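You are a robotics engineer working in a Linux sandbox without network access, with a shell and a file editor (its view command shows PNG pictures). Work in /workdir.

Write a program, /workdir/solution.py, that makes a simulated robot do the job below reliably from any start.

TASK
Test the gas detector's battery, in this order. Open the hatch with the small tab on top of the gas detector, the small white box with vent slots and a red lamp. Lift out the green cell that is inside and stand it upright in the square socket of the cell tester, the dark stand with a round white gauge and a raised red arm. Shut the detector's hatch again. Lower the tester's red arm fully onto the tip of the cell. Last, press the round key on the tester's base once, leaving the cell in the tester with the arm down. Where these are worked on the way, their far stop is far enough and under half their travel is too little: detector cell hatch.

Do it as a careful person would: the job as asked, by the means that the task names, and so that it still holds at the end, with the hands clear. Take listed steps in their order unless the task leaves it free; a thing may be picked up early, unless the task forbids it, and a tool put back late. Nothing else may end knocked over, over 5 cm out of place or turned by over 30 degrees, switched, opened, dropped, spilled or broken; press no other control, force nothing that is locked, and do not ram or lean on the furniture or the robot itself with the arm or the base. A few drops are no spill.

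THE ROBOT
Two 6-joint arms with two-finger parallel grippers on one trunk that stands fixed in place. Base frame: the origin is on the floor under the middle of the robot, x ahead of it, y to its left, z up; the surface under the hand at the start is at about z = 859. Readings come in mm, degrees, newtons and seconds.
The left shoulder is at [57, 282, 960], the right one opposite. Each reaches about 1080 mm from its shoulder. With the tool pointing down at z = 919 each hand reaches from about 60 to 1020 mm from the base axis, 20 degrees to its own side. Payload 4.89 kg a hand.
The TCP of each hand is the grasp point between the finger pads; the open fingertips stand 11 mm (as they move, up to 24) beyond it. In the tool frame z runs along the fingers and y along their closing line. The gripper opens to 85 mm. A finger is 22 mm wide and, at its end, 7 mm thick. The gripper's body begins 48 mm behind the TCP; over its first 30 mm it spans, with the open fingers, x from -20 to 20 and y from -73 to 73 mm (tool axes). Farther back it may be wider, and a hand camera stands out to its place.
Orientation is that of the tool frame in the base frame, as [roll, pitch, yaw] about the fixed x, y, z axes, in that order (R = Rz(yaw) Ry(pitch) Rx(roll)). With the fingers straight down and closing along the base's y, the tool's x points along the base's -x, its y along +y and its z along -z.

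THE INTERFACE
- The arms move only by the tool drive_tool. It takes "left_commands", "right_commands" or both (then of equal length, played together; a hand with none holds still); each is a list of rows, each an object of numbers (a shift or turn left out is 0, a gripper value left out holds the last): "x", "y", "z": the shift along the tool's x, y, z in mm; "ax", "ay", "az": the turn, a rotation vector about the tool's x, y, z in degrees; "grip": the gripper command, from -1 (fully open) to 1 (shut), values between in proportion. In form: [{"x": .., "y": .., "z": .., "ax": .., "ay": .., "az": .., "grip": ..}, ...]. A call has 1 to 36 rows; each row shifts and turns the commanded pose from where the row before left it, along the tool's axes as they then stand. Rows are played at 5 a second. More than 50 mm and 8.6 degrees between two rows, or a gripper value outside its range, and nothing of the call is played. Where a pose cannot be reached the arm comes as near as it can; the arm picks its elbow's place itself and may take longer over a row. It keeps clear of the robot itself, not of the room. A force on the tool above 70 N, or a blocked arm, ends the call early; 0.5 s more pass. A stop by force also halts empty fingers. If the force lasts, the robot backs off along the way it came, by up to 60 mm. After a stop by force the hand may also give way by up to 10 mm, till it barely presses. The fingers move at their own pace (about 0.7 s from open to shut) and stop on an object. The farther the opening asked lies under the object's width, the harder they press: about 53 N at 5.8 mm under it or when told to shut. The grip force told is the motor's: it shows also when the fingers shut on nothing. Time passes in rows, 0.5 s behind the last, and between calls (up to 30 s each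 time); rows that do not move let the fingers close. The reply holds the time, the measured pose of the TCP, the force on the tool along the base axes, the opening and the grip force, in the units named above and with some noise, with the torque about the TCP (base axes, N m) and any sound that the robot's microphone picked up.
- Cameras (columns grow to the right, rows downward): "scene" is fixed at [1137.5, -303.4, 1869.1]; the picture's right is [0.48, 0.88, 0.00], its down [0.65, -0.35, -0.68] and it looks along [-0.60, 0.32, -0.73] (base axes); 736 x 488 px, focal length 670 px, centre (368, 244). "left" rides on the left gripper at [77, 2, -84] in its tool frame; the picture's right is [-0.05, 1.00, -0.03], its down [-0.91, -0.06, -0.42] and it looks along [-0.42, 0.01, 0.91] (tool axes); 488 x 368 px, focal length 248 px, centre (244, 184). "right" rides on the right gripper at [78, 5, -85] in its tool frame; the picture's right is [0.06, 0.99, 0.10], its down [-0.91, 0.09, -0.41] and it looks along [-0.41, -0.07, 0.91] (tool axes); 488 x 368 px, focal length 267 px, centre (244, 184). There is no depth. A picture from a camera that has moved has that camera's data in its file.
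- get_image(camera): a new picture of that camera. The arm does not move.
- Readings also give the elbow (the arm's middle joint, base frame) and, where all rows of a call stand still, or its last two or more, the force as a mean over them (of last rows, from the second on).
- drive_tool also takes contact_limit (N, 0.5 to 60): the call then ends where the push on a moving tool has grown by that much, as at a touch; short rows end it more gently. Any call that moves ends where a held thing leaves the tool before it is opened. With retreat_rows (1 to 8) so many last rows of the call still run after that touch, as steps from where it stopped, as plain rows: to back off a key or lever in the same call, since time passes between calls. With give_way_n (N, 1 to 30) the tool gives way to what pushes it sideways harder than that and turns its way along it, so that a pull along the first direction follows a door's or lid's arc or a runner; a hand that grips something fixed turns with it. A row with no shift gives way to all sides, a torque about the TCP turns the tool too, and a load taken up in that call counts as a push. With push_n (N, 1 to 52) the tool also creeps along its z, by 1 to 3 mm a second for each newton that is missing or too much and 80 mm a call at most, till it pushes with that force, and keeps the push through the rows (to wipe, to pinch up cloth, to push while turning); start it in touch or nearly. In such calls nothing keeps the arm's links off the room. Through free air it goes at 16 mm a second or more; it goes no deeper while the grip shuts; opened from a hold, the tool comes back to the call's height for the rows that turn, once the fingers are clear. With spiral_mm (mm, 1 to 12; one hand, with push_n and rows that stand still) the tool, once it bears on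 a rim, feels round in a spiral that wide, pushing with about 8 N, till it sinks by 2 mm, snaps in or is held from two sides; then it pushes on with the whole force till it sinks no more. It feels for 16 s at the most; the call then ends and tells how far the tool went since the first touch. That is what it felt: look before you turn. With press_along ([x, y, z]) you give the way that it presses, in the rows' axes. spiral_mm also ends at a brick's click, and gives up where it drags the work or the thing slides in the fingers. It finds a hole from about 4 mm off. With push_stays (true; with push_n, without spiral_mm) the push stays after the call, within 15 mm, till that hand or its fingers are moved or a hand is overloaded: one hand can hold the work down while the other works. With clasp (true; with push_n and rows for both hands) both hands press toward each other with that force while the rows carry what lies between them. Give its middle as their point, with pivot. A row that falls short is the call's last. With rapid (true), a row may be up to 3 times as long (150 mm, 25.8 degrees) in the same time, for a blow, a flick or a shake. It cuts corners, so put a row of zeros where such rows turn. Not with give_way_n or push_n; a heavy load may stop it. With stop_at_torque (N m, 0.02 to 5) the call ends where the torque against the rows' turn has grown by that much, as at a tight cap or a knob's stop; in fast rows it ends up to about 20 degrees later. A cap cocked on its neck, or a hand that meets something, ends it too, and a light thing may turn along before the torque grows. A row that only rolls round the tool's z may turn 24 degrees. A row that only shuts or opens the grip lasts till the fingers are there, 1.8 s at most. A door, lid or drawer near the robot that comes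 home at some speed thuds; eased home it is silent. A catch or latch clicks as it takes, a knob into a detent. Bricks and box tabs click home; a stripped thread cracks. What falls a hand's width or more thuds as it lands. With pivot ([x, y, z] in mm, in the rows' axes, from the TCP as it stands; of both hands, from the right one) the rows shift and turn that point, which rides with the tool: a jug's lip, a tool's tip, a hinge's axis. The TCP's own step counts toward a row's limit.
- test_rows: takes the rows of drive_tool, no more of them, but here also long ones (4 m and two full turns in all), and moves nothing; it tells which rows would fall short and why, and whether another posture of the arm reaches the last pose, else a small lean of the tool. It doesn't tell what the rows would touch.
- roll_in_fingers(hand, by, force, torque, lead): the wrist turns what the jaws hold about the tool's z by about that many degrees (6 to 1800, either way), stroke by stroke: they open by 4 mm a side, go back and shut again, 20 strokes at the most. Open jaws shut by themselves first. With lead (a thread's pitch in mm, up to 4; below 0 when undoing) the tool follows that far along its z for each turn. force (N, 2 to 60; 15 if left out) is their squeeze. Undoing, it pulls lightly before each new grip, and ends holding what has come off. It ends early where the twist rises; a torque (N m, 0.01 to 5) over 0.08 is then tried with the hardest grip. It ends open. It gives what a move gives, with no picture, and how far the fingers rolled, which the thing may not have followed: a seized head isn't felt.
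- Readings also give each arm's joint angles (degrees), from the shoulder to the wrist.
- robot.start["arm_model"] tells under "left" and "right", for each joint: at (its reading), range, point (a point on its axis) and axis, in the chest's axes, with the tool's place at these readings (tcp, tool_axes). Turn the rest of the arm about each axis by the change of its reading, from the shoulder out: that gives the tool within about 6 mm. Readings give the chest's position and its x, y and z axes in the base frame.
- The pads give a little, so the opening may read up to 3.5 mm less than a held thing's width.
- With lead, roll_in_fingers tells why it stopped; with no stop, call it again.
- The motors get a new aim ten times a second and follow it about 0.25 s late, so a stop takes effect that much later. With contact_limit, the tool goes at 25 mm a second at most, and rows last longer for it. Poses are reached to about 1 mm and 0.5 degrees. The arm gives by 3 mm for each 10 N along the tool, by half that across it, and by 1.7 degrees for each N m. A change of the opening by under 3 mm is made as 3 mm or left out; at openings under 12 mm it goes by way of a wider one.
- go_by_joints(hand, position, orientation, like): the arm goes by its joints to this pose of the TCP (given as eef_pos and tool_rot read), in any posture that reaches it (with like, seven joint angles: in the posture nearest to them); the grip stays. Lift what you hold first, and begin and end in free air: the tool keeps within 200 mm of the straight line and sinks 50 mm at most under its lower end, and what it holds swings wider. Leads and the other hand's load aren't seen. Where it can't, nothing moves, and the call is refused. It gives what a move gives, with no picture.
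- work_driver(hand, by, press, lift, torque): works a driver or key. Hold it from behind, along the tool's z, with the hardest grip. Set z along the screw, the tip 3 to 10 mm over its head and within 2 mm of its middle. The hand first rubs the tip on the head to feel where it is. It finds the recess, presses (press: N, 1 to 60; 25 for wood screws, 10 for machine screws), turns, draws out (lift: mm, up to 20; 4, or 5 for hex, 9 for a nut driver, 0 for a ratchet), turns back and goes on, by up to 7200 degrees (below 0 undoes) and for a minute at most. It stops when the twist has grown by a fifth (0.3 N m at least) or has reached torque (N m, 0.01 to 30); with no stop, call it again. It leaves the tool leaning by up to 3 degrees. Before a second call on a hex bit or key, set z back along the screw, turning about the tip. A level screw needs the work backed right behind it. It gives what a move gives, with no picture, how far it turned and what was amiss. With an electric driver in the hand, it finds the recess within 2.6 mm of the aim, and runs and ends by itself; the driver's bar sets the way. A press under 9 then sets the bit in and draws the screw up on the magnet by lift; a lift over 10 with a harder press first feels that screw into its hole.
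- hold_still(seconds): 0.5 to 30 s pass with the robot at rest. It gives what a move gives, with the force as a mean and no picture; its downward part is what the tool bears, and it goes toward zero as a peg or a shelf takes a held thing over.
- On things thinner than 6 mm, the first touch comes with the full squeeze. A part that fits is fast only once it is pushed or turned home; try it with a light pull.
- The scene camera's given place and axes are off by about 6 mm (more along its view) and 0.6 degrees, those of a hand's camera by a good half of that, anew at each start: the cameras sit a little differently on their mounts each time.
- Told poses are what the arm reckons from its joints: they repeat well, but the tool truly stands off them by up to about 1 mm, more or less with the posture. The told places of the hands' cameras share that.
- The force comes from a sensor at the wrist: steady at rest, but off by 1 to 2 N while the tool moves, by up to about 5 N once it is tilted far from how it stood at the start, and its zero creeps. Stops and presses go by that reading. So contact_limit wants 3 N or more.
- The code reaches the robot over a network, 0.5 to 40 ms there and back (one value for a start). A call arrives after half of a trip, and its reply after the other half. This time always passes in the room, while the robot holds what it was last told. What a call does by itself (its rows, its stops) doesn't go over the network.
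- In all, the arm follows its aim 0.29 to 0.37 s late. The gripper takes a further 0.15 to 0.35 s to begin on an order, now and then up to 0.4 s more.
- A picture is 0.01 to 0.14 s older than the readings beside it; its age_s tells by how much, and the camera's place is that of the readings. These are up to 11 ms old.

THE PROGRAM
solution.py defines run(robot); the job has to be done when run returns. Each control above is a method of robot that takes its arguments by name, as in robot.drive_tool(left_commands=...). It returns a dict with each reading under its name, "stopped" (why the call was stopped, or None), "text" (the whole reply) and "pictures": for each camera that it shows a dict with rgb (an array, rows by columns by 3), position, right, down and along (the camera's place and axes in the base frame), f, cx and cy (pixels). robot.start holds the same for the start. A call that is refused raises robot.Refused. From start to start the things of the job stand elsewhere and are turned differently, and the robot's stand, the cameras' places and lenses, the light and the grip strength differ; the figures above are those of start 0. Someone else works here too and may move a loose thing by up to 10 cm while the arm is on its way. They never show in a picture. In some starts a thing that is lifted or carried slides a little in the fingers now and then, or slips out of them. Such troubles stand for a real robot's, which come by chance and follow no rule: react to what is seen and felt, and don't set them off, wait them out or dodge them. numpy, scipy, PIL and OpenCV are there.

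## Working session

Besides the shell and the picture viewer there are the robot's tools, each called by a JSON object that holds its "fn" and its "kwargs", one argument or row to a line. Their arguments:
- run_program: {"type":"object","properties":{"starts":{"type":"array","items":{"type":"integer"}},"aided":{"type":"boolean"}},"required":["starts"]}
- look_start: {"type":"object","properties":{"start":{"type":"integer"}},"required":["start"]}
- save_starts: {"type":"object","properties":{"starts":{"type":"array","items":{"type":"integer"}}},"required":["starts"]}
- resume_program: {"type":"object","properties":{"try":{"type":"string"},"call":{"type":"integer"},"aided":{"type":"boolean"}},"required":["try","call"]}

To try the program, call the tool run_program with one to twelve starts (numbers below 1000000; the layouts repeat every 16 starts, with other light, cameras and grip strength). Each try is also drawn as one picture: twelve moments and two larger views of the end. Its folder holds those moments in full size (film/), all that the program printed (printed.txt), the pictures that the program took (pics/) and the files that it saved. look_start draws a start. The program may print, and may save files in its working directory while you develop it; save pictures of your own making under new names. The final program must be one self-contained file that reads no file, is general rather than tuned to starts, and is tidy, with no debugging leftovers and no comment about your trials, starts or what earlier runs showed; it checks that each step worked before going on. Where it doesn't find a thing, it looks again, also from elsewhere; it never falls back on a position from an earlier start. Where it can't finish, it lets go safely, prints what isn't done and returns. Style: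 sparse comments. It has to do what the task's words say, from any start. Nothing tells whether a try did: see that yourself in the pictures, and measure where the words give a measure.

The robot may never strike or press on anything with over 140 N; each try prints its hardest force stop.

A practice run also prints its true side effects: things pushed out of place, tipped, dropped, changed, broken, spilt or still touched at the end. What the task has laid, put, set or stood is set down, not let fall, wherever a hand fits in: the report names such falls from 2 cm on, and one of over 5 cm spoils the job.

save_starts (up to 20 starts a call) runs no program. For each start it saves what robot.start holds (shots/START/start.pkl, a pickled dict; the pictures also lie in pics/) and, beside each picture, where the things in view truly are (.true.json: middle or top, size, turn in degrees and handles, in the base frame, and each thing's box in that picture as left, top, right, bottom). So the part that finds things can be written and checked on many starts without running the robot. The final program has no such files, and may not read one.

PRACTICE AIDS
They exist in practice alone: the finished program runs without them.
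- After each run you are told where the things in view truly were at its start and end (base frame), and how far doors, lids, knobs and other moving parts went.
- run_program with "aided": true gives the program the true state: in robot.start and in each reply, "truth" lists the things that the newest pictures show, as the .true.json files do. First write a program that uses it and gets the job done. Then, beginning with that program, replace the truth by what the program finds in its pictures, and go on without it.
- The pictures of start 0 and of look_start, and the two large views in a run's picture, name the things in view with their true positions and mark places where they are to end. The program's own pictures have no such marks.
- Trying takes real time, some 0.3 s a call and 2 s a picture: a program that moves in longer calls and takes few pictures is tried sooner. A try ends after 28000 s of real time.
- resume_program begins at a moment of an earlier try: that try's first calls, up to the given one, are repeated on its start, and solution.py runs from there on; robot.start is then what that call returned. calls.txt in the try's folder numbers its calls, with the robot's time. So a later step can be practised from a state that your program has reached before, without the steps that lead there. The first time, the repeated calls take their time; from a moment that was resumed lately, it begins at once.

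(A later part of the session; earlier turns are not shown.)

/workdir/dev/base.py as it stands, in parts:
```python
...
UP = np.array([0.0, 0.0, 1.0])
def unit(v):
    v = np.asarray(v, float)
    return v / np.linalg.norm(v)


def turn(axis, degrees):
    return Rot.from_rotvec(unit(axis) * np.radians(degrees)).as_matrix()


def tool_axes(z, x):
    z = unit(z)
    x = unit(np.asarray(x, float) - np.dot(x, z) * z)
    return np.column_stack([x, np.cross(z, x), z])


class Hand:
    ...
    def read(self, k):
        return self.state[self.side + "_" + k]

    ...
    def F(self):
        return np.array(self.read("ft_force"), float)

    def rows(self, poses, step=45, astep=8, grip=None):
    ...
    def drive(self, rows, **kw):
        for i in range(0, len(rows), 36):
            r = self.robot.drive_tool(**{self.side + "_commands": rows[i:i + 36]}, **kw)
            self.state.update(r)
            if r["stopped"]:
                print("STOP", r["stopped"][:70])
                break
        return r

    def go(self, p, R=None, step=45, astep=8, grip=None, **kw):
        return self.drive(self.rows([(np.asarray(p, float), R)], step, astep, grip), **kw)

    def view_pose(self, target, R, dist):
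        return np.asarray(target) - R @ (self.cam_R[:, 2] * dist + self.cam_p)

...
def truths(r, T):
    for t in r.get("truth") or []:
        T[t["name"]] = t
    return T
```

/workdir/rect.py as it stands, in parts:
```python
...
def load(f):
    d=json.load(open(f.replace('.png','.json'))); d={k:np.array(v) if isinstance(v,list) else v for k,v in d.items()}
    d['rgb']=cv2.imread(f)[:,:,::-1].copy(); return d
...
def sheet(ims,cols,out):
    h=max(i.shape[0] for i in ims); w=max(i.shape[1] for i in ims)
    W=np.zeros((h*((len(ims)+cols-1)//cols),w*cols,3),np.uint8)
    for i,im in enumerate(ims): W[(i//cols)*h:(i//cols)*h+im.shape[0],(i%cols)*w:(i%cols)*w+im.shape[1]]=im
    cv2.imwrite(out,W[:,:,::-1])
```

View /workdir/pics/a.png

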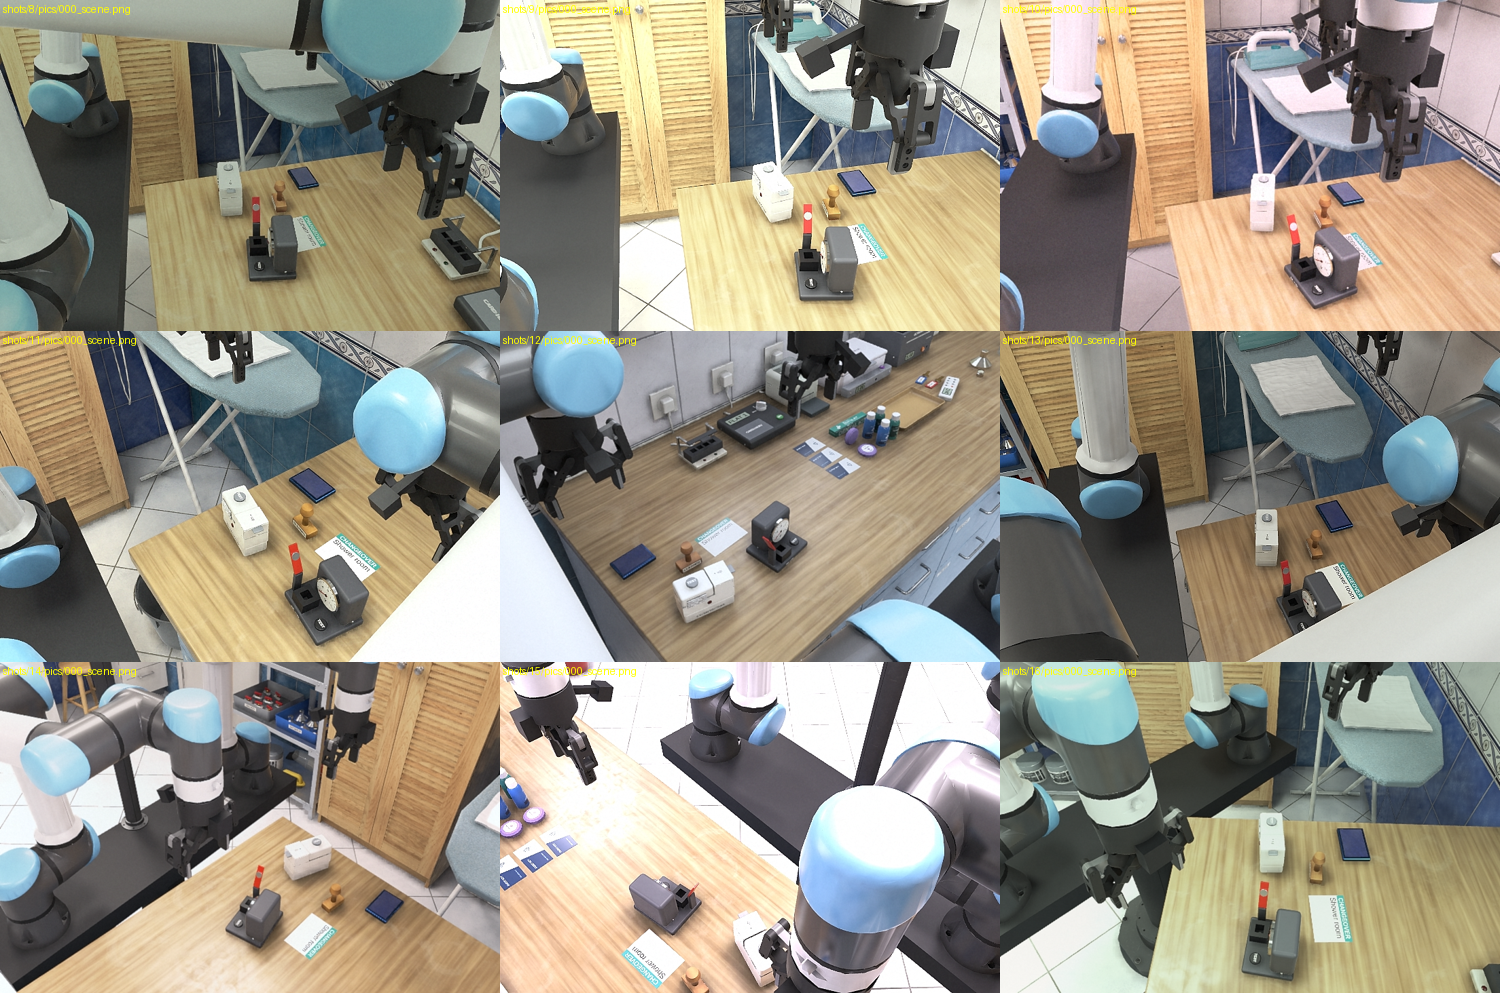

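```bash
cd /workdir; cat > dev/e5.py <<'E'

def grip_for(w):
    return float(np.clip(1 - 2 * w / 85.0, -1, 1))

def lean(d, a):
    a = np.radians(a)
    return tool_axes(-np.sin(a) * d - np.cos(a) * UP, np.cos(a) * d - np.sin(a) * UP)

def run(robot):
    data = []
    try:
        job(robot, data)
    finally:
        pickle.dump(data, open("data.pkl", "wb"))

def job(robot, data):
    st = dict(robot.start)
    T = truths(st, {})
    L, H = Hand(robot, "left", st), Hand(robot, "right", st)
    last = {}
    def snap(tag, h=H, cam=None):
        pic = h.snap(cam); truths(st, T)
        data.append(dict(tag=tag, cam=cam or h.side, pic=pic, p=h.p, R=h.R, width=h.read("width"), truth=dict(T)))
        for n in ("gas detector", "cell tester"):
            if n in T:
                c = np.array(T[n]["centre"] + [T[n]["yaw"]])
                if n in last and np.abs(c - last[n]).max() > 3:
                    print("MOVED", tag, n, c - last[n])
                last[n] = c
    def frame(n):
        o = T[n]; A = turn(UP, o["yaw"]); O = np.array(o["centre"][:2] + [o["foot_top_z"][0]])
        return (lambda *p: O + A @ (s * np.array(p, float))), A[:, 0], A[:, 1]
    z0 = (L.p[2] + H.p[2]) / 2
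    L.go([400, 190, z0 + 30]); H.go([400, -150, z0 + 30])
    snap("survey", L); snap("survey", H); snap("survey", H, "scene")
    L.go([400, 480, z0 + 30])
    s = T["cell tester"]["size"][0] / 112
    for az, a in ((-40, -15), (0, 12), (60, 0)):
        V, tx, ty = frame("cell tester")
        R = lean(turn(UP, az) @ -ty, a); H.go(H.view_pose(V(-10, -10, 60), R, 230), R); snap("tester")
    for az, a in ((0, 12), (45, -15), (90, 10)):
        W, ex, ey = frame("gas detector")
        R = lean(turn(UP, az) @ -ey, a); H.go(H.view_pose(W(0, 0, 60), R, 230), R); snap("detector")
    for k in range(2):
        W, ex, ey = frame("gas detector")
        R = lean(ex, -65); p = W(-42, 0, 42)
        L.go(p - 60 * R[:, 2] + 100 * UP, R); snap("prehold", L)
        if np.allclose(frame("gas detector")[0](-42, 0, 42), p, atol=3): break
    L.go(p - 60 * R[:, 2], R); snap("prehold", L)
    L.go(p, R, contact_limit=5)
    if np.linalg.norm(L.p - p) > 2: print("HOLD SHORT", L.p - p)
    L.drive([{"grip": 1}] * 3); snap("hold", L)
    def tab(th, al):
        piv = W(12, 0, 84)
        R = lean(ex, al)
        sg = 1 if al < 90 else -1
        C = W(55, 0, 80) + 2 * ex - 5 * np.tan(np.radians((45 if al < 90 else 135) - al)) * UP
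        p = C + sg * 11 * R[:, 0] - 24 * R[:, 2]
        Q = turn(-ey, th)
        return piv + Q @ (p - piv), Q @ R
    def stage(a, b, al):
        p, R = tab(a, al)
        out = turn(-ey, a) @ ex
        H.go(p + 15 * out + 10 * UP, R, grip=grip_for(36)); snap("pretab")
        H.go(p, R, contact_limit=5)
        H.drive([{"grip": 1}] * 2)
        r = H.drive(H.rows([tab(t, al) for t in np.linspace(a, b, 13)[1:]]))
        print([k[:25] for k in r if k not in robot.start and "allow" not in k], H.F.round(), end="")
        H.drive([{"grip": grip_for(36)}] * 2)
        H.go(H.p + 15 * turn(-ey, b) @ ex + 10 * UP); snap("hatch", L)
        print(T["detector cell hatch"]["now"], end="; ")
    p, R = tab(0, 15)
    H.go(p + 60 * UP, R); snap("overtab")
    stage(0, 52, 15); stage(50, 93, 70); stage(92, 129, 125)
    R = lean(ex, 25)
    p = W(30, 0, 80) - 9 * UP - 18 * R[:, 2]
    H.go(H.p + 25 * UP); H.go(p + 90 * UP + 30 * ex, lean(ex, 0), grip=-1); snap("open")
    H.go(p + 90 * UP + 30 * ex, R, grip=grip_for(26))
    H.go(p - 30 * R[:, 2], R); snap("precell")
    H.go(p, R, contact_limit=5); snap("atcell")
    H.drive([{"grip": 1}] * 2); snap("gripcell")
    def rel():
        c = T["rechargeable cell"]; return (H.R.T @ (c["centre"] - H.p)).round(), c["tilt"], H.read("width")
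    print("\n", rel(), end="")
    H.go(p + 34 * UP, R, step=6); print(H.F.round(), end="")
    H.go(p + 100 * UP + 30 * ex, R, step=20); snap("lifted"); print(rel(), end="")
    V, tx, ty = frame("cell tester")
    R = lean(-ty, 25)
    p = np.array(T["tester bay"]["top"]) + (50 * s - 9) * UP - 18 * R[:, 2] + 3 * turn(UP, s * 1e5) @ tx
    H.go(p + 110 * UP, R); snap("overbay"); print(rel(), end="")
    H.go(p + 35 * UP, R); snap("prebay"); print(rel())
    H.go(p - 3 * UP, R, contact_limit=4); print((H.p - p).round())
    if H.p[2] - p[2] > 10:
        r = H.drive([{}] * 3, push_n=6, spiral_mm=6, press_along=list(H.R.T @ -UP))
        print([(k, r[k]) for k in r if k not in robot.start and "allow" not in k and "mean" not in k], (H.p - p).round())
    snap("inbay"); print(rel())
    H.drive([{"grip": grip_for(26)}] * 2)
    H.go(p + 110 * UP, R); H.go(p + 110 * UP, lean(-ty, 0), grip=-1); snap("placed")
    p, R = tab(128, 125)
    H.go(p + 50 * UP, R)
    stage(128, 91, 125); stage(92, 49, 70); stage(50, -5, 15)
    H.go(H.p + 60 * UP); snap("shut")
    L.drive([{"grip": -1}] * 2); L.go(L.p - 50 * L.R[:, 2]); L.go(L.p + 100 * UP)
    V, tx, ty = frame("cell tester")
    R = lean(-ty, 15)
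    def armp(a, r=48):
        a = np.radians(a)
        d = np.cos(a) * tx + np.sin(a) * UP; n = -np.sin(a) * tx + np.cos(a) * UP
        return V(-50, -26, 66.4) + r * s * d + 2 * n - 7 * tx - 24 * R[:, 2]
    H.go(armp(135) + 50 * UP, R, grip=1); snap("prearm")
    H.go(armp(135), R, contact_limit=5)
    H.drive(H.rows([(armp(t), R) for t in np.linspace(135, 15, 20)[1:]]))
    H.go(armp(-8), R, step=2, contact_limit=5)
    H.go(H.p + 70 * UP, R); snap("armdown")
    R = lean(unit(tx - ty), 28)
    p = V(31, -26, 20.5) - 9 * R[:, 0] - 24 * R[:, 2]
    H.go(p + 90 * UP, R); snap("overkey"); H.go(p + 10 * UP, R); snap("prekey")
    r = H.go(p - 9 * UP, R, step=1.5, contact_limit=10); snap("key")
    print(r.get("heard"), (H.p - p).round(1), H.F, T["cell test key"]["now"])
    H.go(p + 120 * UP, R); snap("end")
E
sed -i 's/print("STOP", r\["stopped"\]\[:70\])/print("STOP", "" if "as was asked" in r["stopped"] else r["stopped"], end=" ")/' dev/base.py
cat dev/base.py dev/e5.py > solution.py
```

```text
(no output)
```

{"fn": "run_program", "kwargs": {
  "starts": [0,1,3,7,8,12,13,15],
  "aided": true
}}

```text
start 0: the program crashed; ended at 67 s after 61 calls; force stops 0; side effects: the hand isn't clear of detector hatch; picture: runs/009_start0/film.png
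truly, at the start (base frame, mm): detector cell hatch middle [482.0, 86.0, 938.0], turned to -0.0 degrees (shut 0.0, open 130.0); tester bay top [588.0, -61.0, 874.0], turned -54.0 degrees; tester contact arm middle [562.0, -25.0, 953.0], turned to 116.3 degrees (shut 0.0, open 120.0); cell test key middle [620.0, -103.0, 877.0], slid to -0.0 (shut 0.0, open 3.0); detector test key middle [436.0, 130.0, 951.0], slid to -0.0 (shut 0.0, open 3.0); ink pad middle [577.0, 282.0, 865.0], turned -44.0 degrees; cleaned stamp middle [568.0, 147.0, 895.0], turned -51.0 degrees; gas detector middle [453.0, 114.0, 903.0], turned -44.0 degrees; changeover card middle [662.0, 80.0, 859.0], turned -43.0 degrees; cell tester middle [622.0, -61.0, 909.0], turned -54.0 degrees
truly, at the end (base frame, mm): detector cell hatch middle [474.0, 94.0, 938.0], turned to -0.0 degrees (shut 0.0, open 130.0); tester bay top [588.0, -61.0, 874.0], turned -54.0 degrees; tester contact arm middle [562.0, -25.0, 953.0], turned to 116.3 degrees (shut 0.0, open 120.0); cell test key middle [620.0, -103.0, 877.0], slid to -0.0 (shut 0.0, open 3.0); detector test key middle [427.0, 139.0, 951.0], slid to -0.0 (shut 0.0, open 3.0); gas detector middle [444.0, 123.0, 903.0], turned -44.0 degrees; cleaned stamp middle [568.0, 147.0, 895.0], turned -51.0 degrees; changeover card middle [662.0, 80.0, 859.0], turned -43.0 degrees; cell tester middle [622.0, -61.0, 909.0], turned -54.0 degrees; ink pad middle [577.0, 282.0, 865.0], turned -44.0 degrees
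truly, parts that move: detector cell hatch turns from 0 (shut) to 130 (open) degrees: -0 at the start, -0 to -0 on the way, -0 at the end; tester contact arm turns from 0 (shut) to 120 (open) degrees: 116.3 at the start, 116.3 to 116.3 on the way, 116.3 at the end; cell test key slides from 0 (shut) to 3 (open) mm: -0 at the start, -0 to -0 on the way, -0 at the end; detector test key slides from 0 (shut) to 3 (open) mm: -0 at the start, -0 to -0 on the way, -0 at the end; charger contact bar turns from 0 (shut) to 110 (open) degrees: -0 at the start, -0 to -0 on the way, -0 at the end
HOLD SHORT [-38.16921384  57.26136711 136.85      ]
[] [ 2. -0.  3.]MOVED hatch gas detector [-7.  7.  0.  0.]
-0.0; [] [ 1. -0.  0.]-0.0; [] [ 0. -0.  0.]-0.0; STOP  Traceback (most recent call last):
  File "<frozen runpy>", line 203, in _run_module_as_main
  File "<frozen runpy>", line 88, in _run_code
  File "solution.py", line 101, in run
    job(robot, data)
    ~~~^^^^^^^^^^^^^
  File "solution.py", line 173, in job
    print("\n", rel(), end="")
                ~~~^^
  File "solution.py", line 172, in rel
    c = T["rechargeable cell"]; return (H.R.T @ (c["centre"] - H.p)).round(), c["tilt"], H.read("width")
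        ~^^^^^^^^^^^^^^^^^^^^^
KeyError: 'rechargeable cell'

start 1: the program ran to its end; ended at 173 s after 120 calls; force stops 0; side effects: none; picture: runs/009_start1/film.png
truly, at the start (base frame, mm): detector cell hatch middle [471.0, 124.0, 957.0], turned to -0.0 degrees (shut 0.0, open 130.0); tester bay top [486.0, -28.0, 895.0], turned -108.0 degrees; tester contact arm middle [499.0, 15.0, 971.0], turned to 120.0 degrees (shut 0.0, open 120.0); cell test key middle [470.0, -77.0, 898.0], slid to -0.0 (shut 0.0, open 3.0); cell tester middle [505.0, -55.0, 929.0], turned -108.0 degrees; ink pad middle [684.0, 215.0, 886.0], turned -86.0 degrees; gas detector middle [459.0, 163.0, 923.0], turned -72.0 degrees; cleaned stamp middle [589.0, 124.0, 915.0], turned -93.0 degrees; door key card middle [595.0, -391.0, 881.0], turned -91.0 degrees; changeover card middle [614.0, 17.0, 880.0], turned -85.0 degrees; door key card middle [662.0, -391.0, 881.0], turned -87.0 degrees; door key card middle [734.0, -391.0, 881.0], turned -89.0 degrees; wrapped lavender soap middle [597.0, -498.0, 889.0], turned -88.0 degrees; wrapped lavender soap middle [663.0, -497.0, 905.0], turned -87.0 degrees
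truly, at the end (base frame, mm): detector cell hatch middle [472.0, 128.0, 959.0], turned to 4.5 degrees (shut 0.0, open 130.0); rechargeable cell middle [486.0, -29.0, 921.0], turned 40.0 degrees; tester bay top [485.0, -29.0, 895.0], turned -108.0 degrees; tester contact arm middle [487.0, -23.0, 951.0], turned to 4.6 degrees (shut 0.0, open 120.0); cell test key middle [470.0, -78.0, 898.0], slid to -0.0 (shut 0.0, open 3.0); detector test key middle [451.0, 188.0, 971.0], slid to -0.0 (shut 0.0, open 3.0); cell tester middle [505.0, -55.0, 929.0], turned -108.0 degrees; gas detector middle [459.0, 166.0, 923.0], turned -71.0 degrees; changeover card middle [614.0, 17.0, 880.0], turned -85.0 degrees; cleaned stamp middle [589.0, 124.0, 915.0], turned -93.0 degrees; ink pad middle [684.0, 215.0, 886.0], turned -86.0 degrees; shampoo drawer middle [510.0, 28.0, 722.0], slid to 0.0 (shut 0.0, open 398.0); door key card middle [595.0, -391.0, 881.0], turned -91.0 degrees; door key card middle [662.0, -391.0, 881.0], turned -87.0 degrees; door key card middle [734.0, -391.0, 881.0], turned -89.0 degrees
truly, parts that move: detector cell hatch turns from 0 (shut) to 130 (open) degrees: -0 at the start, -0 to 117 on the way, 4.5 at the end; tester contact arm turns from 0 (shut) to 120 (open) degrees: 120 at the start, 4.3 to 120 on the way, 4.6 at the end; cell test key slides from 0 (shut) to 3 (open) mm: -0 at the start, -0 to 3 on the way, -0 at the end; detector test key slides from 0 (shut) to 3 (open) mm: -0 at the start, -0 to -0 on the way, -0 at the end; shampoo drawer slides from 0 (shut) to 398 (open) mm: 0 at the start, 0 to 0 on the way, 0 at the end; charger contact bar turns from 0 (shut) to 110 (open) degrees: -0 at the start, -0 to -0 on the way, -0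 at the end; soaps drawer slides from 0 (shut) to 398 (open) mm: 0 at the start, 0 to 0 on the way, 0 at the end
[] [  3.   4. -10.]MOVED hatch gas detector [ 1.  2. 10.  1.]
22.7; [] [ 8. -7. 20.]67.5; STOP  [] [ 2.  2. 23.]105.6; STOP  
 (array([-3.,  1., 34.]), 9, 14.8)[ 2. -0. -0.](array([-3., -0., 34.]), 9, 14.5)(array([-2., -0., 34.]), 8, 14.8)(array([-2., -1., 34.]), 9, 14.5)
STOP  [ 0.  0. 23.]
[('the right tool went since the first touch', [-6.0, 0.5, -0.1])] [-6.  1. 22.]
(array([-1., -1., 34.]), 8, 14.8)
STOP  [] [ 5.  5. 12.]78.7; STOP  [] [4. 5. 4.]34.1; [] [3. 3. 8.]4.5; MOVED prearm gas detector [-1.  2. -5.  1.]
STOP  STOP  click [ 0.4  0.3 -1.7] [3.5 0.6 2.2] 3.0

start 3: the program ran to its end; ended at 152 s after 120 calls; force stops 0; side effects: none; picture: runs/009_start3/film.png
truly, at the start (base frame, mm): detector cell hatch middle [438.0, -17.0, 911.0], turned to -0.0 degrees (shut 0.0, open 130.0); tester contact arm middle [421.0, -136.0, 926.0], turned to 116.5 degrees (shut 0.0, open 120.0); cell test key middle [441.0, -230.0, 851.0], slid to -0.0 (shut 0.0, open 3.0); detector test key middle [439.0, 47.0, 924.0], slid to -0.0 (shut 0.0, open 3.0); gas detector middle [439.0, 24.0, 876.0], turned -90.0 degrees; door key card middle [514.0, -547.0, 833.0], turned -97.0 degrees; door key card middle [582.0, -554.0, 833.0], turned -93.0 degrees; cleaned stamp middle [562.0, -27.0, 868.0], turned -99.0 degrees; door key card middle [655.0, -561.0, 833.0], turned -95.0 degrees; ink pad middle [668.0, 55.0, 838.0], turned -92.0 degrees; wrapped lavender soap middle [506.0, -654.0, 841.0], turned -94.0 degrees; wrapped lavender soap middle [572.0, -660.0, 841.0], turned -93.0 degrees; guest shower gel bottle middle [555.0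, -724.0, 876.0], turned -93.0 degrees; guest shower gel bottle middle [499.0, -718.0, 876.0], turned -95.0 degrees; card write key middle [801.0, -580.0, 873.0], slid to -0.0 (shut 0.0, open 3.0); dental kit box middle [632.0, -728.0, 843.0], turned -96.0 degrees
truly, at the end (base frame, mm): detector cell hatch middle [439.0, -17.0, 911.0], turned to -0.0 degrees (shut 0.0, open 130.0); rechargeable cell middle [433.0, -179.0, 874.0], turned 12.0 degrees; tester bay top [432.0, -178.0, 847.0], turned -78.0 degrees; tester contact arm middle [431.0, -172.0, 905.0], turned to 4.5 degrees (shut 0.0, open 120.0); cell test key middle [442.0, -230.0, 851.0], slid to -0.0 (shut 0.0, open 3.0); detector test key middle [439.0, 47.0, 924.0], slid to -0.0 (shut 0.0, open 3.0); cell tester middle [462.0, -192.0, 882.0], turned -78.0 degrees; gas detector middle [439.0, 24.0, 876.0], turned -90.0 degrees; cleaned stamp middle [562.0, -27.0, 868.0], turned -99.0 degrees; changeover card middle [576.0, -137.0, 833.0], turned -91.0 degrees; ink pad middle [668.0, 55.0, 838.0], turned -92.0 degrees
truly, parts that move: detector cell hatch turns from 0 (shut) to 130 (open) degrees: -0 at the start, -0 to 129.3 on the way, -0 at the end; tester contact arm turns from 0 (shut) to 120 (open) degrees: 116.5 at the start, 4.3 to 116.6 on the way, 4.5 at the end; cell test key slides from 0 (shut) to 3 (open) mm: -0 at the start, -0 to 2.1 on the way, -0 at the end; detector test key slides from 0 (shut) to 3 (open) mm: -0 at the start, -0 to -0 on the way, -0 at the end; card write key slides from 0 (shut) to 3 (open) mm: -0 at the start, -0 to -0 on the way, -0 at the end
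[] [-4. -1. -4.]50.3; [] [-3. -0. -3.]93.1; [] [ 0. -1.  1.]129.1; 
 (array([ 8., -1., 34.]), 0, 14.8)[-0.  1.  0.](array([ 8., -0., 33.]), 0, 14.8)(array([ 7., -0., 33.]), 0, 14.8)(array([ 8., -0., 33.]), 0, 14.8)
STOP  [-0. -0. 25.]
STOP stopped in row 3 (right hand): it sank and bears again, or is held from two sides; the commanded pose is now the measured one [('the right tool went since the first touch', [0.6, 0.8, -24.9]), ('stopped in row 3 (right hand)', 'it sank and bears again, or is held from two sides; the commanded pose is now the measured one')] [-0.  1.  0.]
(array([ 7., -0., 33.]), 1, 14.8)
[] [-1.  3.  1.]92.2; [] [-1.  3.  0.]50.3; ['heard'] [-2.  0.  6.]-0.0; STOP  STOP  click [-0.5  0.1 -1.4] [-0.1  1.7  4.8] 2.1

start 7: the program ran to its end; ended at 118 s after 119 calls; force stops 0; side effects: none; picture: runs/009_start7/film.png
truly, at the start (base frame, mm): detector cell hatch middle [779.0, 101.0, 1051.0], turned to -0.0 degrees (shut 0.0, open 130.0); tester bay top [756.0, -61.0, 988.0], turned -100.0 degrees; tester contact arm middle [764.0, -17.0, 1065.0], turned to 120.0 degrees (shut 0.0, open 120.0); cell test key middle [747.0, -113.0, 992.0], slid to -0.0 (shut 0.0, open 3.0); cell tester middle [779.0, -85.0, 1023.0], turned -100.0 degrees
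truly, at the end (base frame, mm): detector cell hatch middle [779.0, 101.0, 1051.0], turned to -0.0 degrees (shut 0.0, open 130.0); rechargeable cell middle [780.0, 110.0, 1031.0], turned 83.0 degrees; tester bay top [756.0, -61.0, 988.0], turned -100.0 degrees; tester contact arm middle [757.0, -55.0, 1045.0], turned to 4.5 degrees (shut 0.0, open 120.0); cell test key middle [747.0, -112.0, 992.0], slid to -0.0 (shut 0.0, open 3.0); detector test key middle [786.0, 164.0, 1065.0], slid to -0.0 (shut 0.0, open 3.0); cell tester middle [778.0, -85.0, 1023.0], turned -100.0 degrees; gas detector middle [783.0, 142.0, 1017.0], turned -97.0 degrees; cleaned stamp middle [890.0, 75.0, 1009.0], turned -99.0 degrees; changeover card middle [904.0, -35.0, 974.0], turned -91.0 degrees; ink pad middle [994.0, 157.0, 979.0], turned -92.0 degrees; shampoo drawer middle [802.0, -13.0, 802.0], slid to 0.0 (shut 0.0, open 399.0); door key card middle [844.0, -444.0, 974.0], turned -96.0 degrees; door key card middle [912.0, -451.0, 974.0], turned -93.0 degrees
truly, parts that move: detector cell hatch turns from 0 (shut) to 130 (open) degrees: -0 at the start, -0 to 0.1 on the way, -0 at the end; tester contact arm turns from 0 (shut) to 120 (open) degrees: 120 at the start, 4.4 to 120 on the way, 4.5 at the end; cell test key slides from 0 (shut) to 3 (open) mm: -0 at the start, -0 to 3.1 on the way, -0 at the end; detector test key slides from 0 (shut) to 3 (open) mm: -0 at the start, -0 to -0 on the way, -0 at the end; shampoo drawer slides from 0 (shut) to 399 (open) mm: 0 at the start, 0 to 0 on the way, 0 at the end
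['right hand out of reach, '] [ 2.  3. -7.]-0.0; ['right hand out of reach, '] [-1. -0.  0.]-0.0; ['right hand out of reach, '] [-0.  0. -1.]-0.0; STOP  
 (array([ 7., -1., 59.]), 0, 0.0)[-1.  0. -1.](array([ 22.,  -0., 136.]), 0, 0.0)(array([ 54., 173., 115.]), 0, 0.0)(array([ 23., 174.,  46.]), 0, 0.0)
[ 0.  0. -3.]
(array([  7., 174.,  11.]), 0, 0.0)
['right hand out of reach, '] [-0.  0.  0.]-0.0; ['right hand out of reach, '] [-1.  0.  0.]-0.0; ['right hand out of reach, '] [-0.  0. -0.]-0.0; STOP  STOP  click [-0.3 -0.2 -2.1] [0.  0.  0.9] 3.1

start 8: the program ran to its end; ended at 150 s after 120 calls; force stops 0; side effects: none; picture: runs/009_start8/film.png
truly, at the start (base frame, mm): detector cell hatch middle [394.0, 16.0, 829.0], turned to -0.0 degrees (shut 0.0, open 130.0); tester bay top [425.0, -124.0, 772.0], turned -97.0 degrees; tester contact arm middle [430.0, -86.0, 844.0], turned to 112.4 degrees (shut 0.0, open 120.0); cell test key middle [419.0, -171.0, 775.0], slid to -0.0 (shut 0.0, open 3.0); ink pad middle [587.0, 105.0, 763.0], turned -84.0 degrees; detector test key middle [398.0, 73.0, 841.0], slid to -0.0 (shut 0.0, open 3.0); cleaned stamp middle [505.0, 18.0, 790.0], turned -91.0 degrees; gas detector middle [396.0, 52.0, 798.0], turned -94.0 degrees; door key card middle [525.0, -459.0, 758.0], turned -89.0 degrees; door key card middle [586.0, -457.0, 758.0], turned -85.0 degrees; door key card middle [650.0, -455.0, 758.0], turned -87.0 degrees; wrapped lavender soap middle [531.0, -557.0, 766.0], turned 94.0 degrees; wrapped lavender soap middle [590.0, -555.0, 766.0], turned -85.0 degrees; guest shower gel bottle middle [534.0, -616.0, 794.0], turned -88.0 degrees; guest shower gel bottle middle [583.0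, -615.0, 794.0], turned -85.0 degrees; card write key middle [777.0, -454.0, 794.0], slid to -0.0 (shut 0.0, open 3.0)
truly, at the end (base frame, mm): detector cell hatch middle [394.0, 17.0, 829.0], turned to -0.0 degrees (shut 0.0, open 130.0); rechargeable cell middle [423.0, -125.0, 795.0], turned -23.0 degrees; tester bay top [424.0, -124.0, 771.0], turned -97.0 degrees; tester contact arm middle [425.0, -118.0, 821.0], turned to -0.0 degrees (shut 0.0, open 120.0); cell test key middle [418.0, -171.0, 775.0], slid to -0.0 (shut 0.0, open 3.0); detector test key middle [398.0, 74.0, 841.0], slid to -0.0 (shut 0.0, open 3.0); cell tester middle [446.0, -145.0, 803.0], turned -97.0 degrees; gas detector middle [397.0, 53.0, 798.0], turned -94.0 degrees; cleaned stamp middle [505.0, 18.0, 790.0], turned -91.0 degrees; changeover card middle [530.0, -80.0, 758.0], turned -83.0 degrees; ink pad middle [587.0, 105.0, 763.0], turned -84.0 degrees; charger contact bar middle [802.0, -209.0, 824.0], turned to -0.0 degrees (shut 0.0, open 110.0); cell charger middle [805.0, -209.0, 777.0], turned -86.0 degrees
truly, parts that move: detector cell hatch turns from 0 (shut) to 130 (open) degrees: -0 at the start, -0 to 130 on the way, -0 at the end; tester contact arm turns from 0 (shut) to 120 (open) degrees: 112.4 at the start, -0 to 114.7 on the way, -0 at the end; cell test key slides from 0 (shut) to 3 (open) mm: -0 at the start, -0 to 2.4 on the way, -0 at the end; detector test key slides from 0 (shut) to 3 (open) mm: -0 at the start, -0 to -0 on the way, -0 at the end; card write key slides from 0 (shut) to 3 (open) mm: -0 at the start, -0 to -0 on the way, -0 at the end; charger contact bar turns from 0 (shut) to 110 (open) degrees: -0 at the start, -0 to -0 on the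 way, -0 at the end; soaps drawer slides from 0 (shut) to 356 (open) mm: 0 at the start, 0 to 0 on the way, 0 at the end
STOP stopped in row 11 (right hand): the held thing left the tool; the commanded pose is now the measured one ['stopped in row 11 (right '] [1. 1. 0.]63.8; [] [1. 1. 0.]99.0; [] [ 2. -8. 12.]130.0; 
 (array([ 5., -0., 31.]), 0, 13.3)[-1. -0.  0.](array([ 5.,  1., 30.]), 0, 13.3)(array([ 7.,  0., 31.]), 2, 12.9)(array([ 7., -0., 31.]), 1, 12.9)
STOP  [-0.  0. 22.]
STOP stopped in row 3 (right hand): it sank and bears again, or is held from two sides; the commanded pose is now the measured one [('the right tool went since the first touch', [-0.2, 0.2, -22.7]), ('stopped in row 3 (right hand)', 'it sank and bears again, or is held from two sides; the commanded pose is now the measured one')] [-0.  1. -1.]
(array([ 7.,  0., 31.]), 1, 12.9)
[] [ 1.  0. -2.]93.9; [] [1. 1. 0.]52.9; ['heard'] [ 2. -4.  0.]-0.0; STOP  STOP  click [ 0.2 -0.1 -1.5] [0.3 0.2 4.2] 2.3

start 12: the program ran to its end; ended at 151 s after 120 calls; force stops 0; side effects: none; picture: runs/009_start12/film.png
truly, at the start (base frame, mm): detector cell hatch middle [436.0, 82.0, 949.0], turned to -0.0 degrees (shut 0.0, open 130.0); tester bay top [427.0, -71.0, 890.0], turned -83.0 degrees; tester contact arm middle [422.0, -31.0, 963.0], turned to 115.4 degrees (shut 0.0, open 120.0); cell test key middle [432.0, -118.0, 894.0], slid to -0.0 (shut 0.0, open 3.0); detector test key middle [450.0, 139.0, 961.0], slid to -0.0 (shut 0.0, open 3.0); cell tester middle [453.0, -86.0, 923.0], turned -83.0 degrees; gas detector middle [445.0, 118.0, 917.0], turned -104.0 degrees; cleaned stamp middle [546.0, 84.0, 910.0], turned -95.0 degrees; ink pad middle [633.0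, 169.0, 883.0], turned -88.0 degrees; changeover card middle [565.0, -20.0, 877.0], turned -87.0 degrees; door key card middle [534.0, -411.0, 878.0], turned -93.0 degrees
truly, at the end (base frame, mm): detector cell hatch middle [436.0, 82.0, 949.0], turned to -0.0 degrees (shut 0.0, open 130.0); rechargeable cell middle [428.0, -69.0, 915.0], turned 8.0 degrees; tester bay top [428.0, -69.0, 890.0], turned -84.0 degrees; tester contact arm middle [428.0, -63.0, 941.0], turned to -0.0 degrees (shut 0.0, open 120.0); cell test key middle [433.0, -116.0, 894.0], slid to -0.0 (shut 0.0, open 3.0); detector test key middle [450.0, 139.0, 961.0], slid to -0.0 (shut 0.0, open 3.0); cell tester middle [454.0, -84.0, 923.0], turned -84.0 degrees; gas detector middle [445.0, 118.0, 917.0], turned -104.0 degrees; cleaned stamp middle [546.0, 84.0, 910.0], turned -95.0 degrees; ink pad middle [633.0, 169.0, 883.0], turned -88.0 degrees; changeover card middle [565.0, -20.0, 877.0], turned -87.0 degrees; door key card middle [534.0, -411.0, 878.0], turned -93.0 degrees; door key card middle [597.0, -414.0, 878.0], turned -89.0 degrees; door key card middle [659.0, -416.0, 878.0], turned -91.0 degrees; charger contact bar middle [827.0, -171.0, 944.0], turned to -0.0 degrees (shut 0.0, open 110.0); cell charger middle [830.0, -171.0, 896.0], turned -90.0 degrees
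truly, parts that move: detector cell hatch turns from 0 (shut) to 130 (open) degrees: -0 at the start, -0 to 128 on the way, -0 at the end; tester contact arm turns from 0 (shut) to 120 (open) degrees: 115.4 at the start, -0 to 118.3 on the way, -0 at the end; cell test key slides from 0 (shut) to 3 (open) mm: -0 at the start, -0 to 2.8 on the way, -0 at the end; detector test key slides from 0 (shut) to 3 (open) mm: -0 at the start, -0 to -0 on the way, -0 at the end; shampoo drawer slides from 0 (shut) to 354 (open) mm: 0 at the start, 0 to 0 on the way, 0 at the end; charger contact bar turns from 0 (shut) to 110 (open) degrees: -0 at the start, -0 to -0 on the way, -0 at the end; soaps drawer slides from 0 (shut) to 354 (open) mm: 0 at the start, 0 to 0 on the way, 0 at the end
[] [ 1. -3.  0.]50.2; [] [-2. -2.  2.]92.6; [] [ 2. -0.  6.]127.9; 
 (array([ 6., -0., 31.]), 0, 13.6)[ 1.  1. -1.](array([ 6., -0., 31.]), 0, 13.6)(array([ 7., -0., 31.]), 1, 13.6)(array([ 6.,  0., 30.]), 1, 13.6)
STOP  [-0. -0. 23.]
STOP stopped in row 3 (right hand): it sank and bears again, or is held from two sides; the commanded pose is now the measured one [('the right tool went since the first touch', [0.7, -1.2, -22.8]), ('stopped in row 3 (right hand)', 'it sank and bears again, or is held from two sides; the commanded pose is now the measured one')] [ 1. -2.  0.]
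(array([ 6.,  0., 30.]), 1, 13.6)
[] [1. 4. 1.]92.5; [] [0. 1. 2.]50.8; [] [-1.  0.  4.]-0.0; STOP  STOP  click [ 0.3 -0.4 -1.8] [1.7 1.2 1.8] 2.8

start 13: the program ran to its end; ended at 156 s after 120 calls; force stops 0; side effects: none; picture: runs/009_start13/film.png
truly, at the start (base frame, mm): detector cell hatch middle [363.0, 131.0, 861.0], turned to -0.0 degrees (shut 0.0, open 130.0); tester bay top [381.0, 0.0, 805.0], turned -82.0 degrees; tester contact arm middle [376.0, 39.0, 874.0], turned to 115.8 degrees (shut 0.0, open 120.0); cell test key middle [387.0, -45.0, 808.0], slid to -0.0 (shut 0.0, open 3.0); cell tester middle [407.0, -14.0, 836.0], turned -82.0 degrees; charger contact bar middle [759.0, -91.0, 857.0], turned to -0.0 degrees (shut 0.0, open 110.0); changeover card middle [498.0, 37.0, 792.0], turned -84.0 degrees; cell charger middle [762.0, -91.0, 810.0], turned -87.0 degrees; door key card middle [549.0, -329.0, 792.0], turned -86.0 degrees; door key card middle [610.0, -328.0, 792.0], turned -88.0 degrees; door key card middle [489.0, -330.0, 792.0], turned -89.0 degrees; cleaned stamp middle [475.0, 132.0, 823.0], turned -92.0 degrees; ink pad middle [555.0, 216.0, 798.0], turned -85.0 degrees; cell charger plug middle [903.0, -58.0, 956.0], turned -87.0 degrees; card write key middle [732.0, -328.0, 828.0], slid to -0.0 (shut 0.0, open 3.0); key card coder middle [771.0, -275.0, 808.0], turned -87.0 degrees
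truly, at the end (base frame, mm): detector cell hatch middle [363.0, 129.0, 863.0], turned to 5.0 degrees (shut 0.0, open 130.0); rechargeable cell middle [380.0, 3.0, 828.0], turned 12.0 degrees; tester bay top [381.0, 3.0, 805.0], turned -83.0 degrees; tester contact arm middle [380.0, 9.0, 854.0], turned to -0.0 degrees (shut 0.0, open 120.0); cell test key middle [386.0, -43.0, 808.0], slid to -0.0 (shut 0.0, open 3.0); detector test key middle [378.0, 184.0, 873.0], slid to -0.0 (shut 0.0, open 3.0); cell tester middle [406.0, -12.0, 836.0], turned -83.0 degrees; gas detector middle [373.0, 165.0, 831.0], turned -105.0 degrees; cleaned stamp middle [475.0, 132.0, 823.0], turned -92.0 degrees; changeover card middle [498.0, 37.0, 792.0], turned -84.0 degrees; ink pad middle [555.0, 216.0, 798.0], turned -85.0 degrees; door key card middle [549.0, -329.0, 792.0], turned -86.0 degrees; charger contact bar middle [759.0, -91.0, 857.0], turned to -0.0 degrees (shut 0.0, open 110.0); door key card middle [610.0, -328.0, 792.0], turned -88.0 degrees; cell charger middle [762.0, -91.0, 810.0], turned -87.0 degrees; wrapped lavender soap middle [494.0, -426.0, 799.0], turned -87.0 degrees
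truly, parts that move: detector cell hatch turns from 0 (shut) to 130 (open) degrees: -0 at the start, -0 to 125.2 on the way, 5 at the end; tester contact arm turns from 0 (shut) to 120 (open) degrees: 115.8 at the start, -0 to 118 on the way, -0 at the end; cell test key slides from 0 (shut) to 3 (open) mm: -0 at the start, -0 to 2.6 on the way, -0 at the end; charger contact bar turns from 0 (shut) to 110 (open) degrees: -0 at the start, -0 to -0 on the way, -0 at the end; card write key slides from 0 (shut) to 3 (open) mm: -0 at the start, -0 to -0 on the way, -0 at the end; detector test key slides from 0 (shut) to 3 (open) mm: -0 at the start, -0 to -0 on the way, -0 at the end
[] [ 2.  1. -2.]MOVED hatch gas detector [1. 1. 8. 0.]
24.1; [] [-0. -3.  9.]MOVED hatch gas detector [-1. -1. -6.  0.]
86.7; [] [1. 0. 3.]125.1; 
 (array([ 3.,  0., 29.]), 2, 13.3)[-1. -1. -2.](array([ 3., -0., 29.]), 2, 13.3)(array([ 3.,  0., 29.]), 2, 13.3)(array([ 4.,  0., 29.]), 2, 13.3)
STOP  [ 0.  1. 19.]
STOP stopped in row 3 (right hand): it sank and bears again, or is held from two sides; the commanded pose is now the measured one [('the right tool went since the first touch', [0.0, 3.0, -22.1]), ('stopped in row 3 (right hand)', 'it sank and bears again, or is held from two sides; the commanded pose is now the measured one')] [ 0.  4. -3.]
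(array([ 3., -0., 29.]), 2, 13.3)
[] [-0.  2. -4.]89.2; [] [-0.  2. -0.]48.5; [] [-2. -1.  7.]5.0; STOP  STOP  click [ 0.3  0.  -1.9] [-1.4 -1.3  1.8] 2.6

start 15: the program ran to its end; ended at 146 s after 119 calls; force stops 0; side effects: none; picture: runs/009_start15/film.png
truly, at the start (base frame, mm): detector cell hatch middle [436.0, 124.0, 944.0], turned to -0.0 degrees (shut 0.0, open 130.0); tester bay top [474.0, -30.0, 887.0], turned -79.0 degrees; tester contact arm middle [466.0, 7.0, 958.0], turned to 111.8 degrees (shut 0.0, open 120.0); cell test key middle [483.0, -76.0, 891.0], slid to -0.0 (shut 0.0, open 3.0); detector test key middle [451.0, 179.0, 956.0], slid to -0.0 (shut 0.0, open 3.0); cell tester middle [500.0, -43.0, 919.0], turned -79.0 degrees; door key card middle [579.0, -347.0, 875.0], turned -89.0 degrees; gas detector middle [446.0, 159.0, 913.0], turned -105.0 degrees; door key card middle [640.0, -346.0, 875.0], turned -85.0 degrees; ink pad middle [642.0, 205.0, 879.0], turned -85.0 degrees; cleaned stamp middle [562.0, 121.0, 906.0], turned -92.0 degrees; door key card middle [701.0, -344.0, 875.0], turned -87.0 degrees; changeover card middle [586.0, 24.0, 874.0], turned -84.0 degrees; wrapped lavender soap middle [585.0, -444.0, 882.0], turned -87.0 degrees; wrapped lavender soap middle [642.0, -442.0, 882.0], turned -85.0 degrees; guest shower gel bottle middle [587.0, -502.0, 915.0], turned -88.0 degrees
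truly, at the end (base frame, mm): detector cell hatch middle [441.0, 127.0, 944.0], turned to -0.0 degrees (shut 0.0, open 130.0); rechargeable cell middle [443.0, 135.0, 926.0], turned 76.0 degrees; tester bay top [471.0, -26.0, 887.0], turned -82.0 degrees; tester contact arm middle [470.0, -21.0, 937.0], turned to -0.0 degrees (shut 0.0, open 120.0); cell test key middle [477.0, -73.0, 891.0], slid to -0.0 (shut 0.0, open 3.0); detector test key middle [454.0, 182.0, 956.0], slid to -0.0 (shut 0.0, open 3.0); cell tester middle [497.0, -41.0, 919.0], turned -82.0 degrees; gas detector middle [449.0, 162.0, 913.0], turned -104.0 degrees; cleaned stamp middle [562.0, 121.0, 906.0], turned -92.0 degrees; changeover card middle [586.0, 24.0, 874.0], turned -84.0 degrees; ink pad middle [642.0, 205.0, 879.0], turned -85.0 degrees; door key card middle [579.0, -347.0, 875.0], turned -89.0 degrees; door key card middle [640.0, -346.0, 875.0], turned -85.0 degrees; door key card middle [701.0, -344.0, 875.0], turned -87.0 degrees; charger contact bar middle [850.0, -103.0, 940.0], turned to -0.0 degrees (shut 0.0, open 110.0); cell charger middle [853.0, -103.0, 893.0], turned -86.0 degrees
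truly, parts that move: detector cell hatch turns from 0 (shut) to 130 (open) degrees: -0 at the start, -0 to 0.2 on the way, -0 at the end; tester contact arm turns from 0 (shut) to 120 (open) degrees: 111.8 at the start, -0 to 120 on the way, -0 at the end; cell test key slides from 0 (shut) to 3 (open) mm: -0 at the start, -0 to 2.8 on the way, -0 at the end; detector test key slides from 0 (shut) to 3 (open) mm: -0 at the start, -0 to -0 on the way, -0 at the end; shampoo drawer slides from 0 (shut) to 346 (open) mm: 0 at the start, 0 to 0 on the way, 0 at the end; charger contact bar turns from 0 (shut) to 110 (open) degrees: -0 at the start, -0 to -0 on the way, -0 at the end; soaps drawer slides from 0 (shut) to 346 (open) mm: 0 at the start, 0 to 0 on the way, 0 at the end
[] [  4.   5. -27.]MOVED hatch gas detector [ 2.  3. 10.  1.]
-0.0; [] [ 1. -0.  0.]-0.0; [] [-0. -0.  0.]-0.0; STOP  
 (array([-4.,  1., 61.]), 7, 17.6)STOP stopped in row 2 (right hand): the held thing left the tool; the commanded pose is now the measured one [-0. -1. -0.](array([ 13.,  -2., 130.]), 6, 0.0)(array([ 44., 168., 109.]), 6, 0.0)(array([ 12., 168.,  41.]), 6, 0.0)
[-0.  0. -3.]
(array([ -5., 167.,   6.]), 6, 0.0)
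[] [ 0.  0. -0.]-0.0; [] [ 0. -0.  0.]-0.0; [] [-3. -7. 18.]-0.0; STOP  STOP  click [-0.7 -0.1 -1.5] [-0.2  0.   1.6] 2.8
```

```bash
cd /workdir; cat > dv.py <<'E'
import pickle,sys,cv2
from rect import sheet
out,cols,sc=sys.argv[1],int(sys.argv[2]),float(sys.argv[3]); ims=[]
for a in sys.argv[4:]:
    r,idx=a.split(':'); D=pickle.load(open(f'runs/{r}/data.pkl','rb'))
    for i in idx.split(','):
        d=D[int(i)] if i.lstrip('-').isdigit() else [x for x in D if x['tag']==i][0]
        im=cv2.resize(d['pic']['rgb'],None,fx=sc,fy=sc,interpolation=cv2.INTER_CUBIC); cv2.putText(im,f"{r} {i} {d['tag']}",(3,12),0,.45,(255,0,255)); ims.append(im)
sheet(ims,cols,out)
E
python3 -c "
import pickle
D=pickle.load(open('runs/009_start15/data.pkl','rb'))
print([(i,d['tag']) for i,d in enumerate(D)])
for i in (11,14,16): print(D[i]['p'],D[i]['width'],D[i]['truth']['gas detector'])
"; python3 dv.py pics/a.png 3 1 009_start15:11,14,15
```

```text
[(0, 'survey'), (1, 'survey'), (2, 'survey'), (3, 'tester'), (4, 'tester'), (5, 'tester'), (6, 'detector'), (7, 'detector'), (8, 'detector'), (9, 'prehold'), (10, 'prehold'), (11, 'hold'), (12, 'overtab'), (13, 'pretab'), (14, 'hatch'), (15, 'pretab'), (16, 'hatch'), (17, 'pretab'), (18, 'hatch'), (19, 'open'), (20, 'precell'), (21, 'atcell'), (22, 'gripcell'), (23, 'lifted'), (24, 'overbay'), (25, 'prebay'), (26, 'inbay'), (27, 'placed'), (28, 'pretab'), (29, 'hatch'), (30, 'pretab'), (31, 'hatch'), (32, 'pretab'), (33, 'hatch'), (34, 'shut'), (35, 'prearm'), (36, 'armdown'), (37, 'overkey'), (38, 'prekey'), (39, 'key'), (40, 'end')]
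[456.5 196.4 914. ] 46.8 {'name': 'gas detector', 'centre': [446.0, 158.0, 913.0], 'size': [103.0, 47.0, 79.0], 'yaw': -106.0, 'tilt': 0, 'foot_top_z': [874.0, 953.0]}
[457.5 196.6 918.8] 46.8 {'name': 'gas detector', 'centre': [448.0, 161.0, 923.0], 'size': [103.0, 47.0, 79.0], 'yaw': -105.0, 'tilt': 12, 'foot_top_z': [874.0, 973.0]}
[457.5 196.9 918.7] 46.8 {'name': 'gas detector', 'centre': [448.0, 161.0, 923.0], 'size': [103.0, 47.0, 79.0], 'yaw': -105.0, 'tilt': 12, 'foot_top_z': [874.0, 972.0]}
```

View /workdir/pics/a.png

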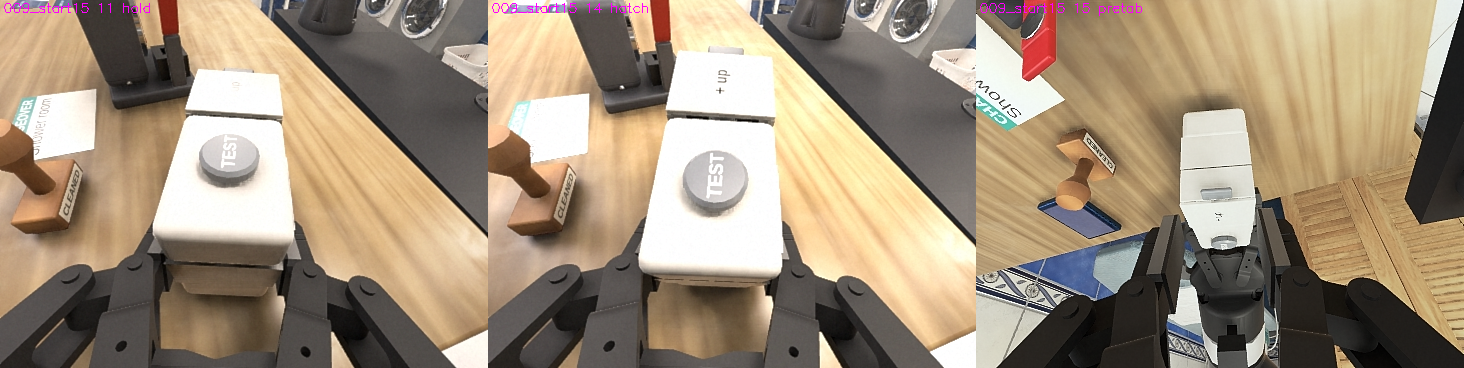

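```bash
cd /workdir; cat > dev/e6.py <<'E'

def grip_for(w):
    return float(np.clip(1 - 2 * w / 85.0, -1, 1))

def lean(d, a):
    a = np.radians(a)
    return tool_axes(-np.sin(a) * d - np.cos(a) * UP, np.cos(a) * d - np.sin(a) * UP)

def run(robot):
    st = dict(robot.start)
    T = truths(st, {})
    L, H = Hand(robot, "left", st), Hand(robot, "right", st)
    z0 = (L.p[2] + H.p[2]) / 2
    L.go([400, 190, z0 + 30]); L.snap(); truths(st, T)
    det = T["gas detector"]
    s = det["size"][0] / 110
    A = turn(UP, det["yaw"])
    O = np.array(det["centre"][:2] + [det["foot_top_z"][0]])
    W = lambda *p: O + A @ (s * np.array(p, float))
    ex, ey = A[:, 0], A[:, 1]
    R = lean(ex, -65); p = W(-42, 0, 42)
    L.go(p - 60 * R[:, 2] + 100 * UP, R)
    L.go(p - 60 * R[:, 2], R)
    L.go(p, R, contact_limit=5)
    L.drive([{"grip": 1}] * 3); L.snap()
    R = lean(ex, 15)
    C = W(55, 0, 77) + 2 * ex
    p = C + 11 * R[:, 0] - 24 * R[:, 2]
    H.go(p + 60 * UP, R, grip=grip_for(36))
    H.go(p, R, contact_limit=5)
    F0, M0, LM0 = H.F, np.array(H.read("moment")), np.array(L.read("moment"))
    H.drive([{"grip": 1}] * 3)
    print(L.read("grasp_force"), H.read("grasp_force"))
    for k in range(22):
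        r = H.drive([dict(zip("xyz", R.T @ (1.5 * UP)))]); truths(st, T)
        print(round(H.p[2] - p[2], 1), (A.T @ (H.F - F0)).round(1)[[0, 2]], ((H.read("moment") - M0) @ ey).round(2), ((L.read("moment") - LM0) @ ey).round(2), T["gas detector"]["tilt"], T["detector cell hatch"]["now"], r.get("heard", ""), H.read("width"), end=" | ")
        if T["detector cell hatch"]["now"] > 7 or H.read("width") < 10: break
E
cat dev/base.py dev/e6.py > solution.py
```

```text
(no output)
```

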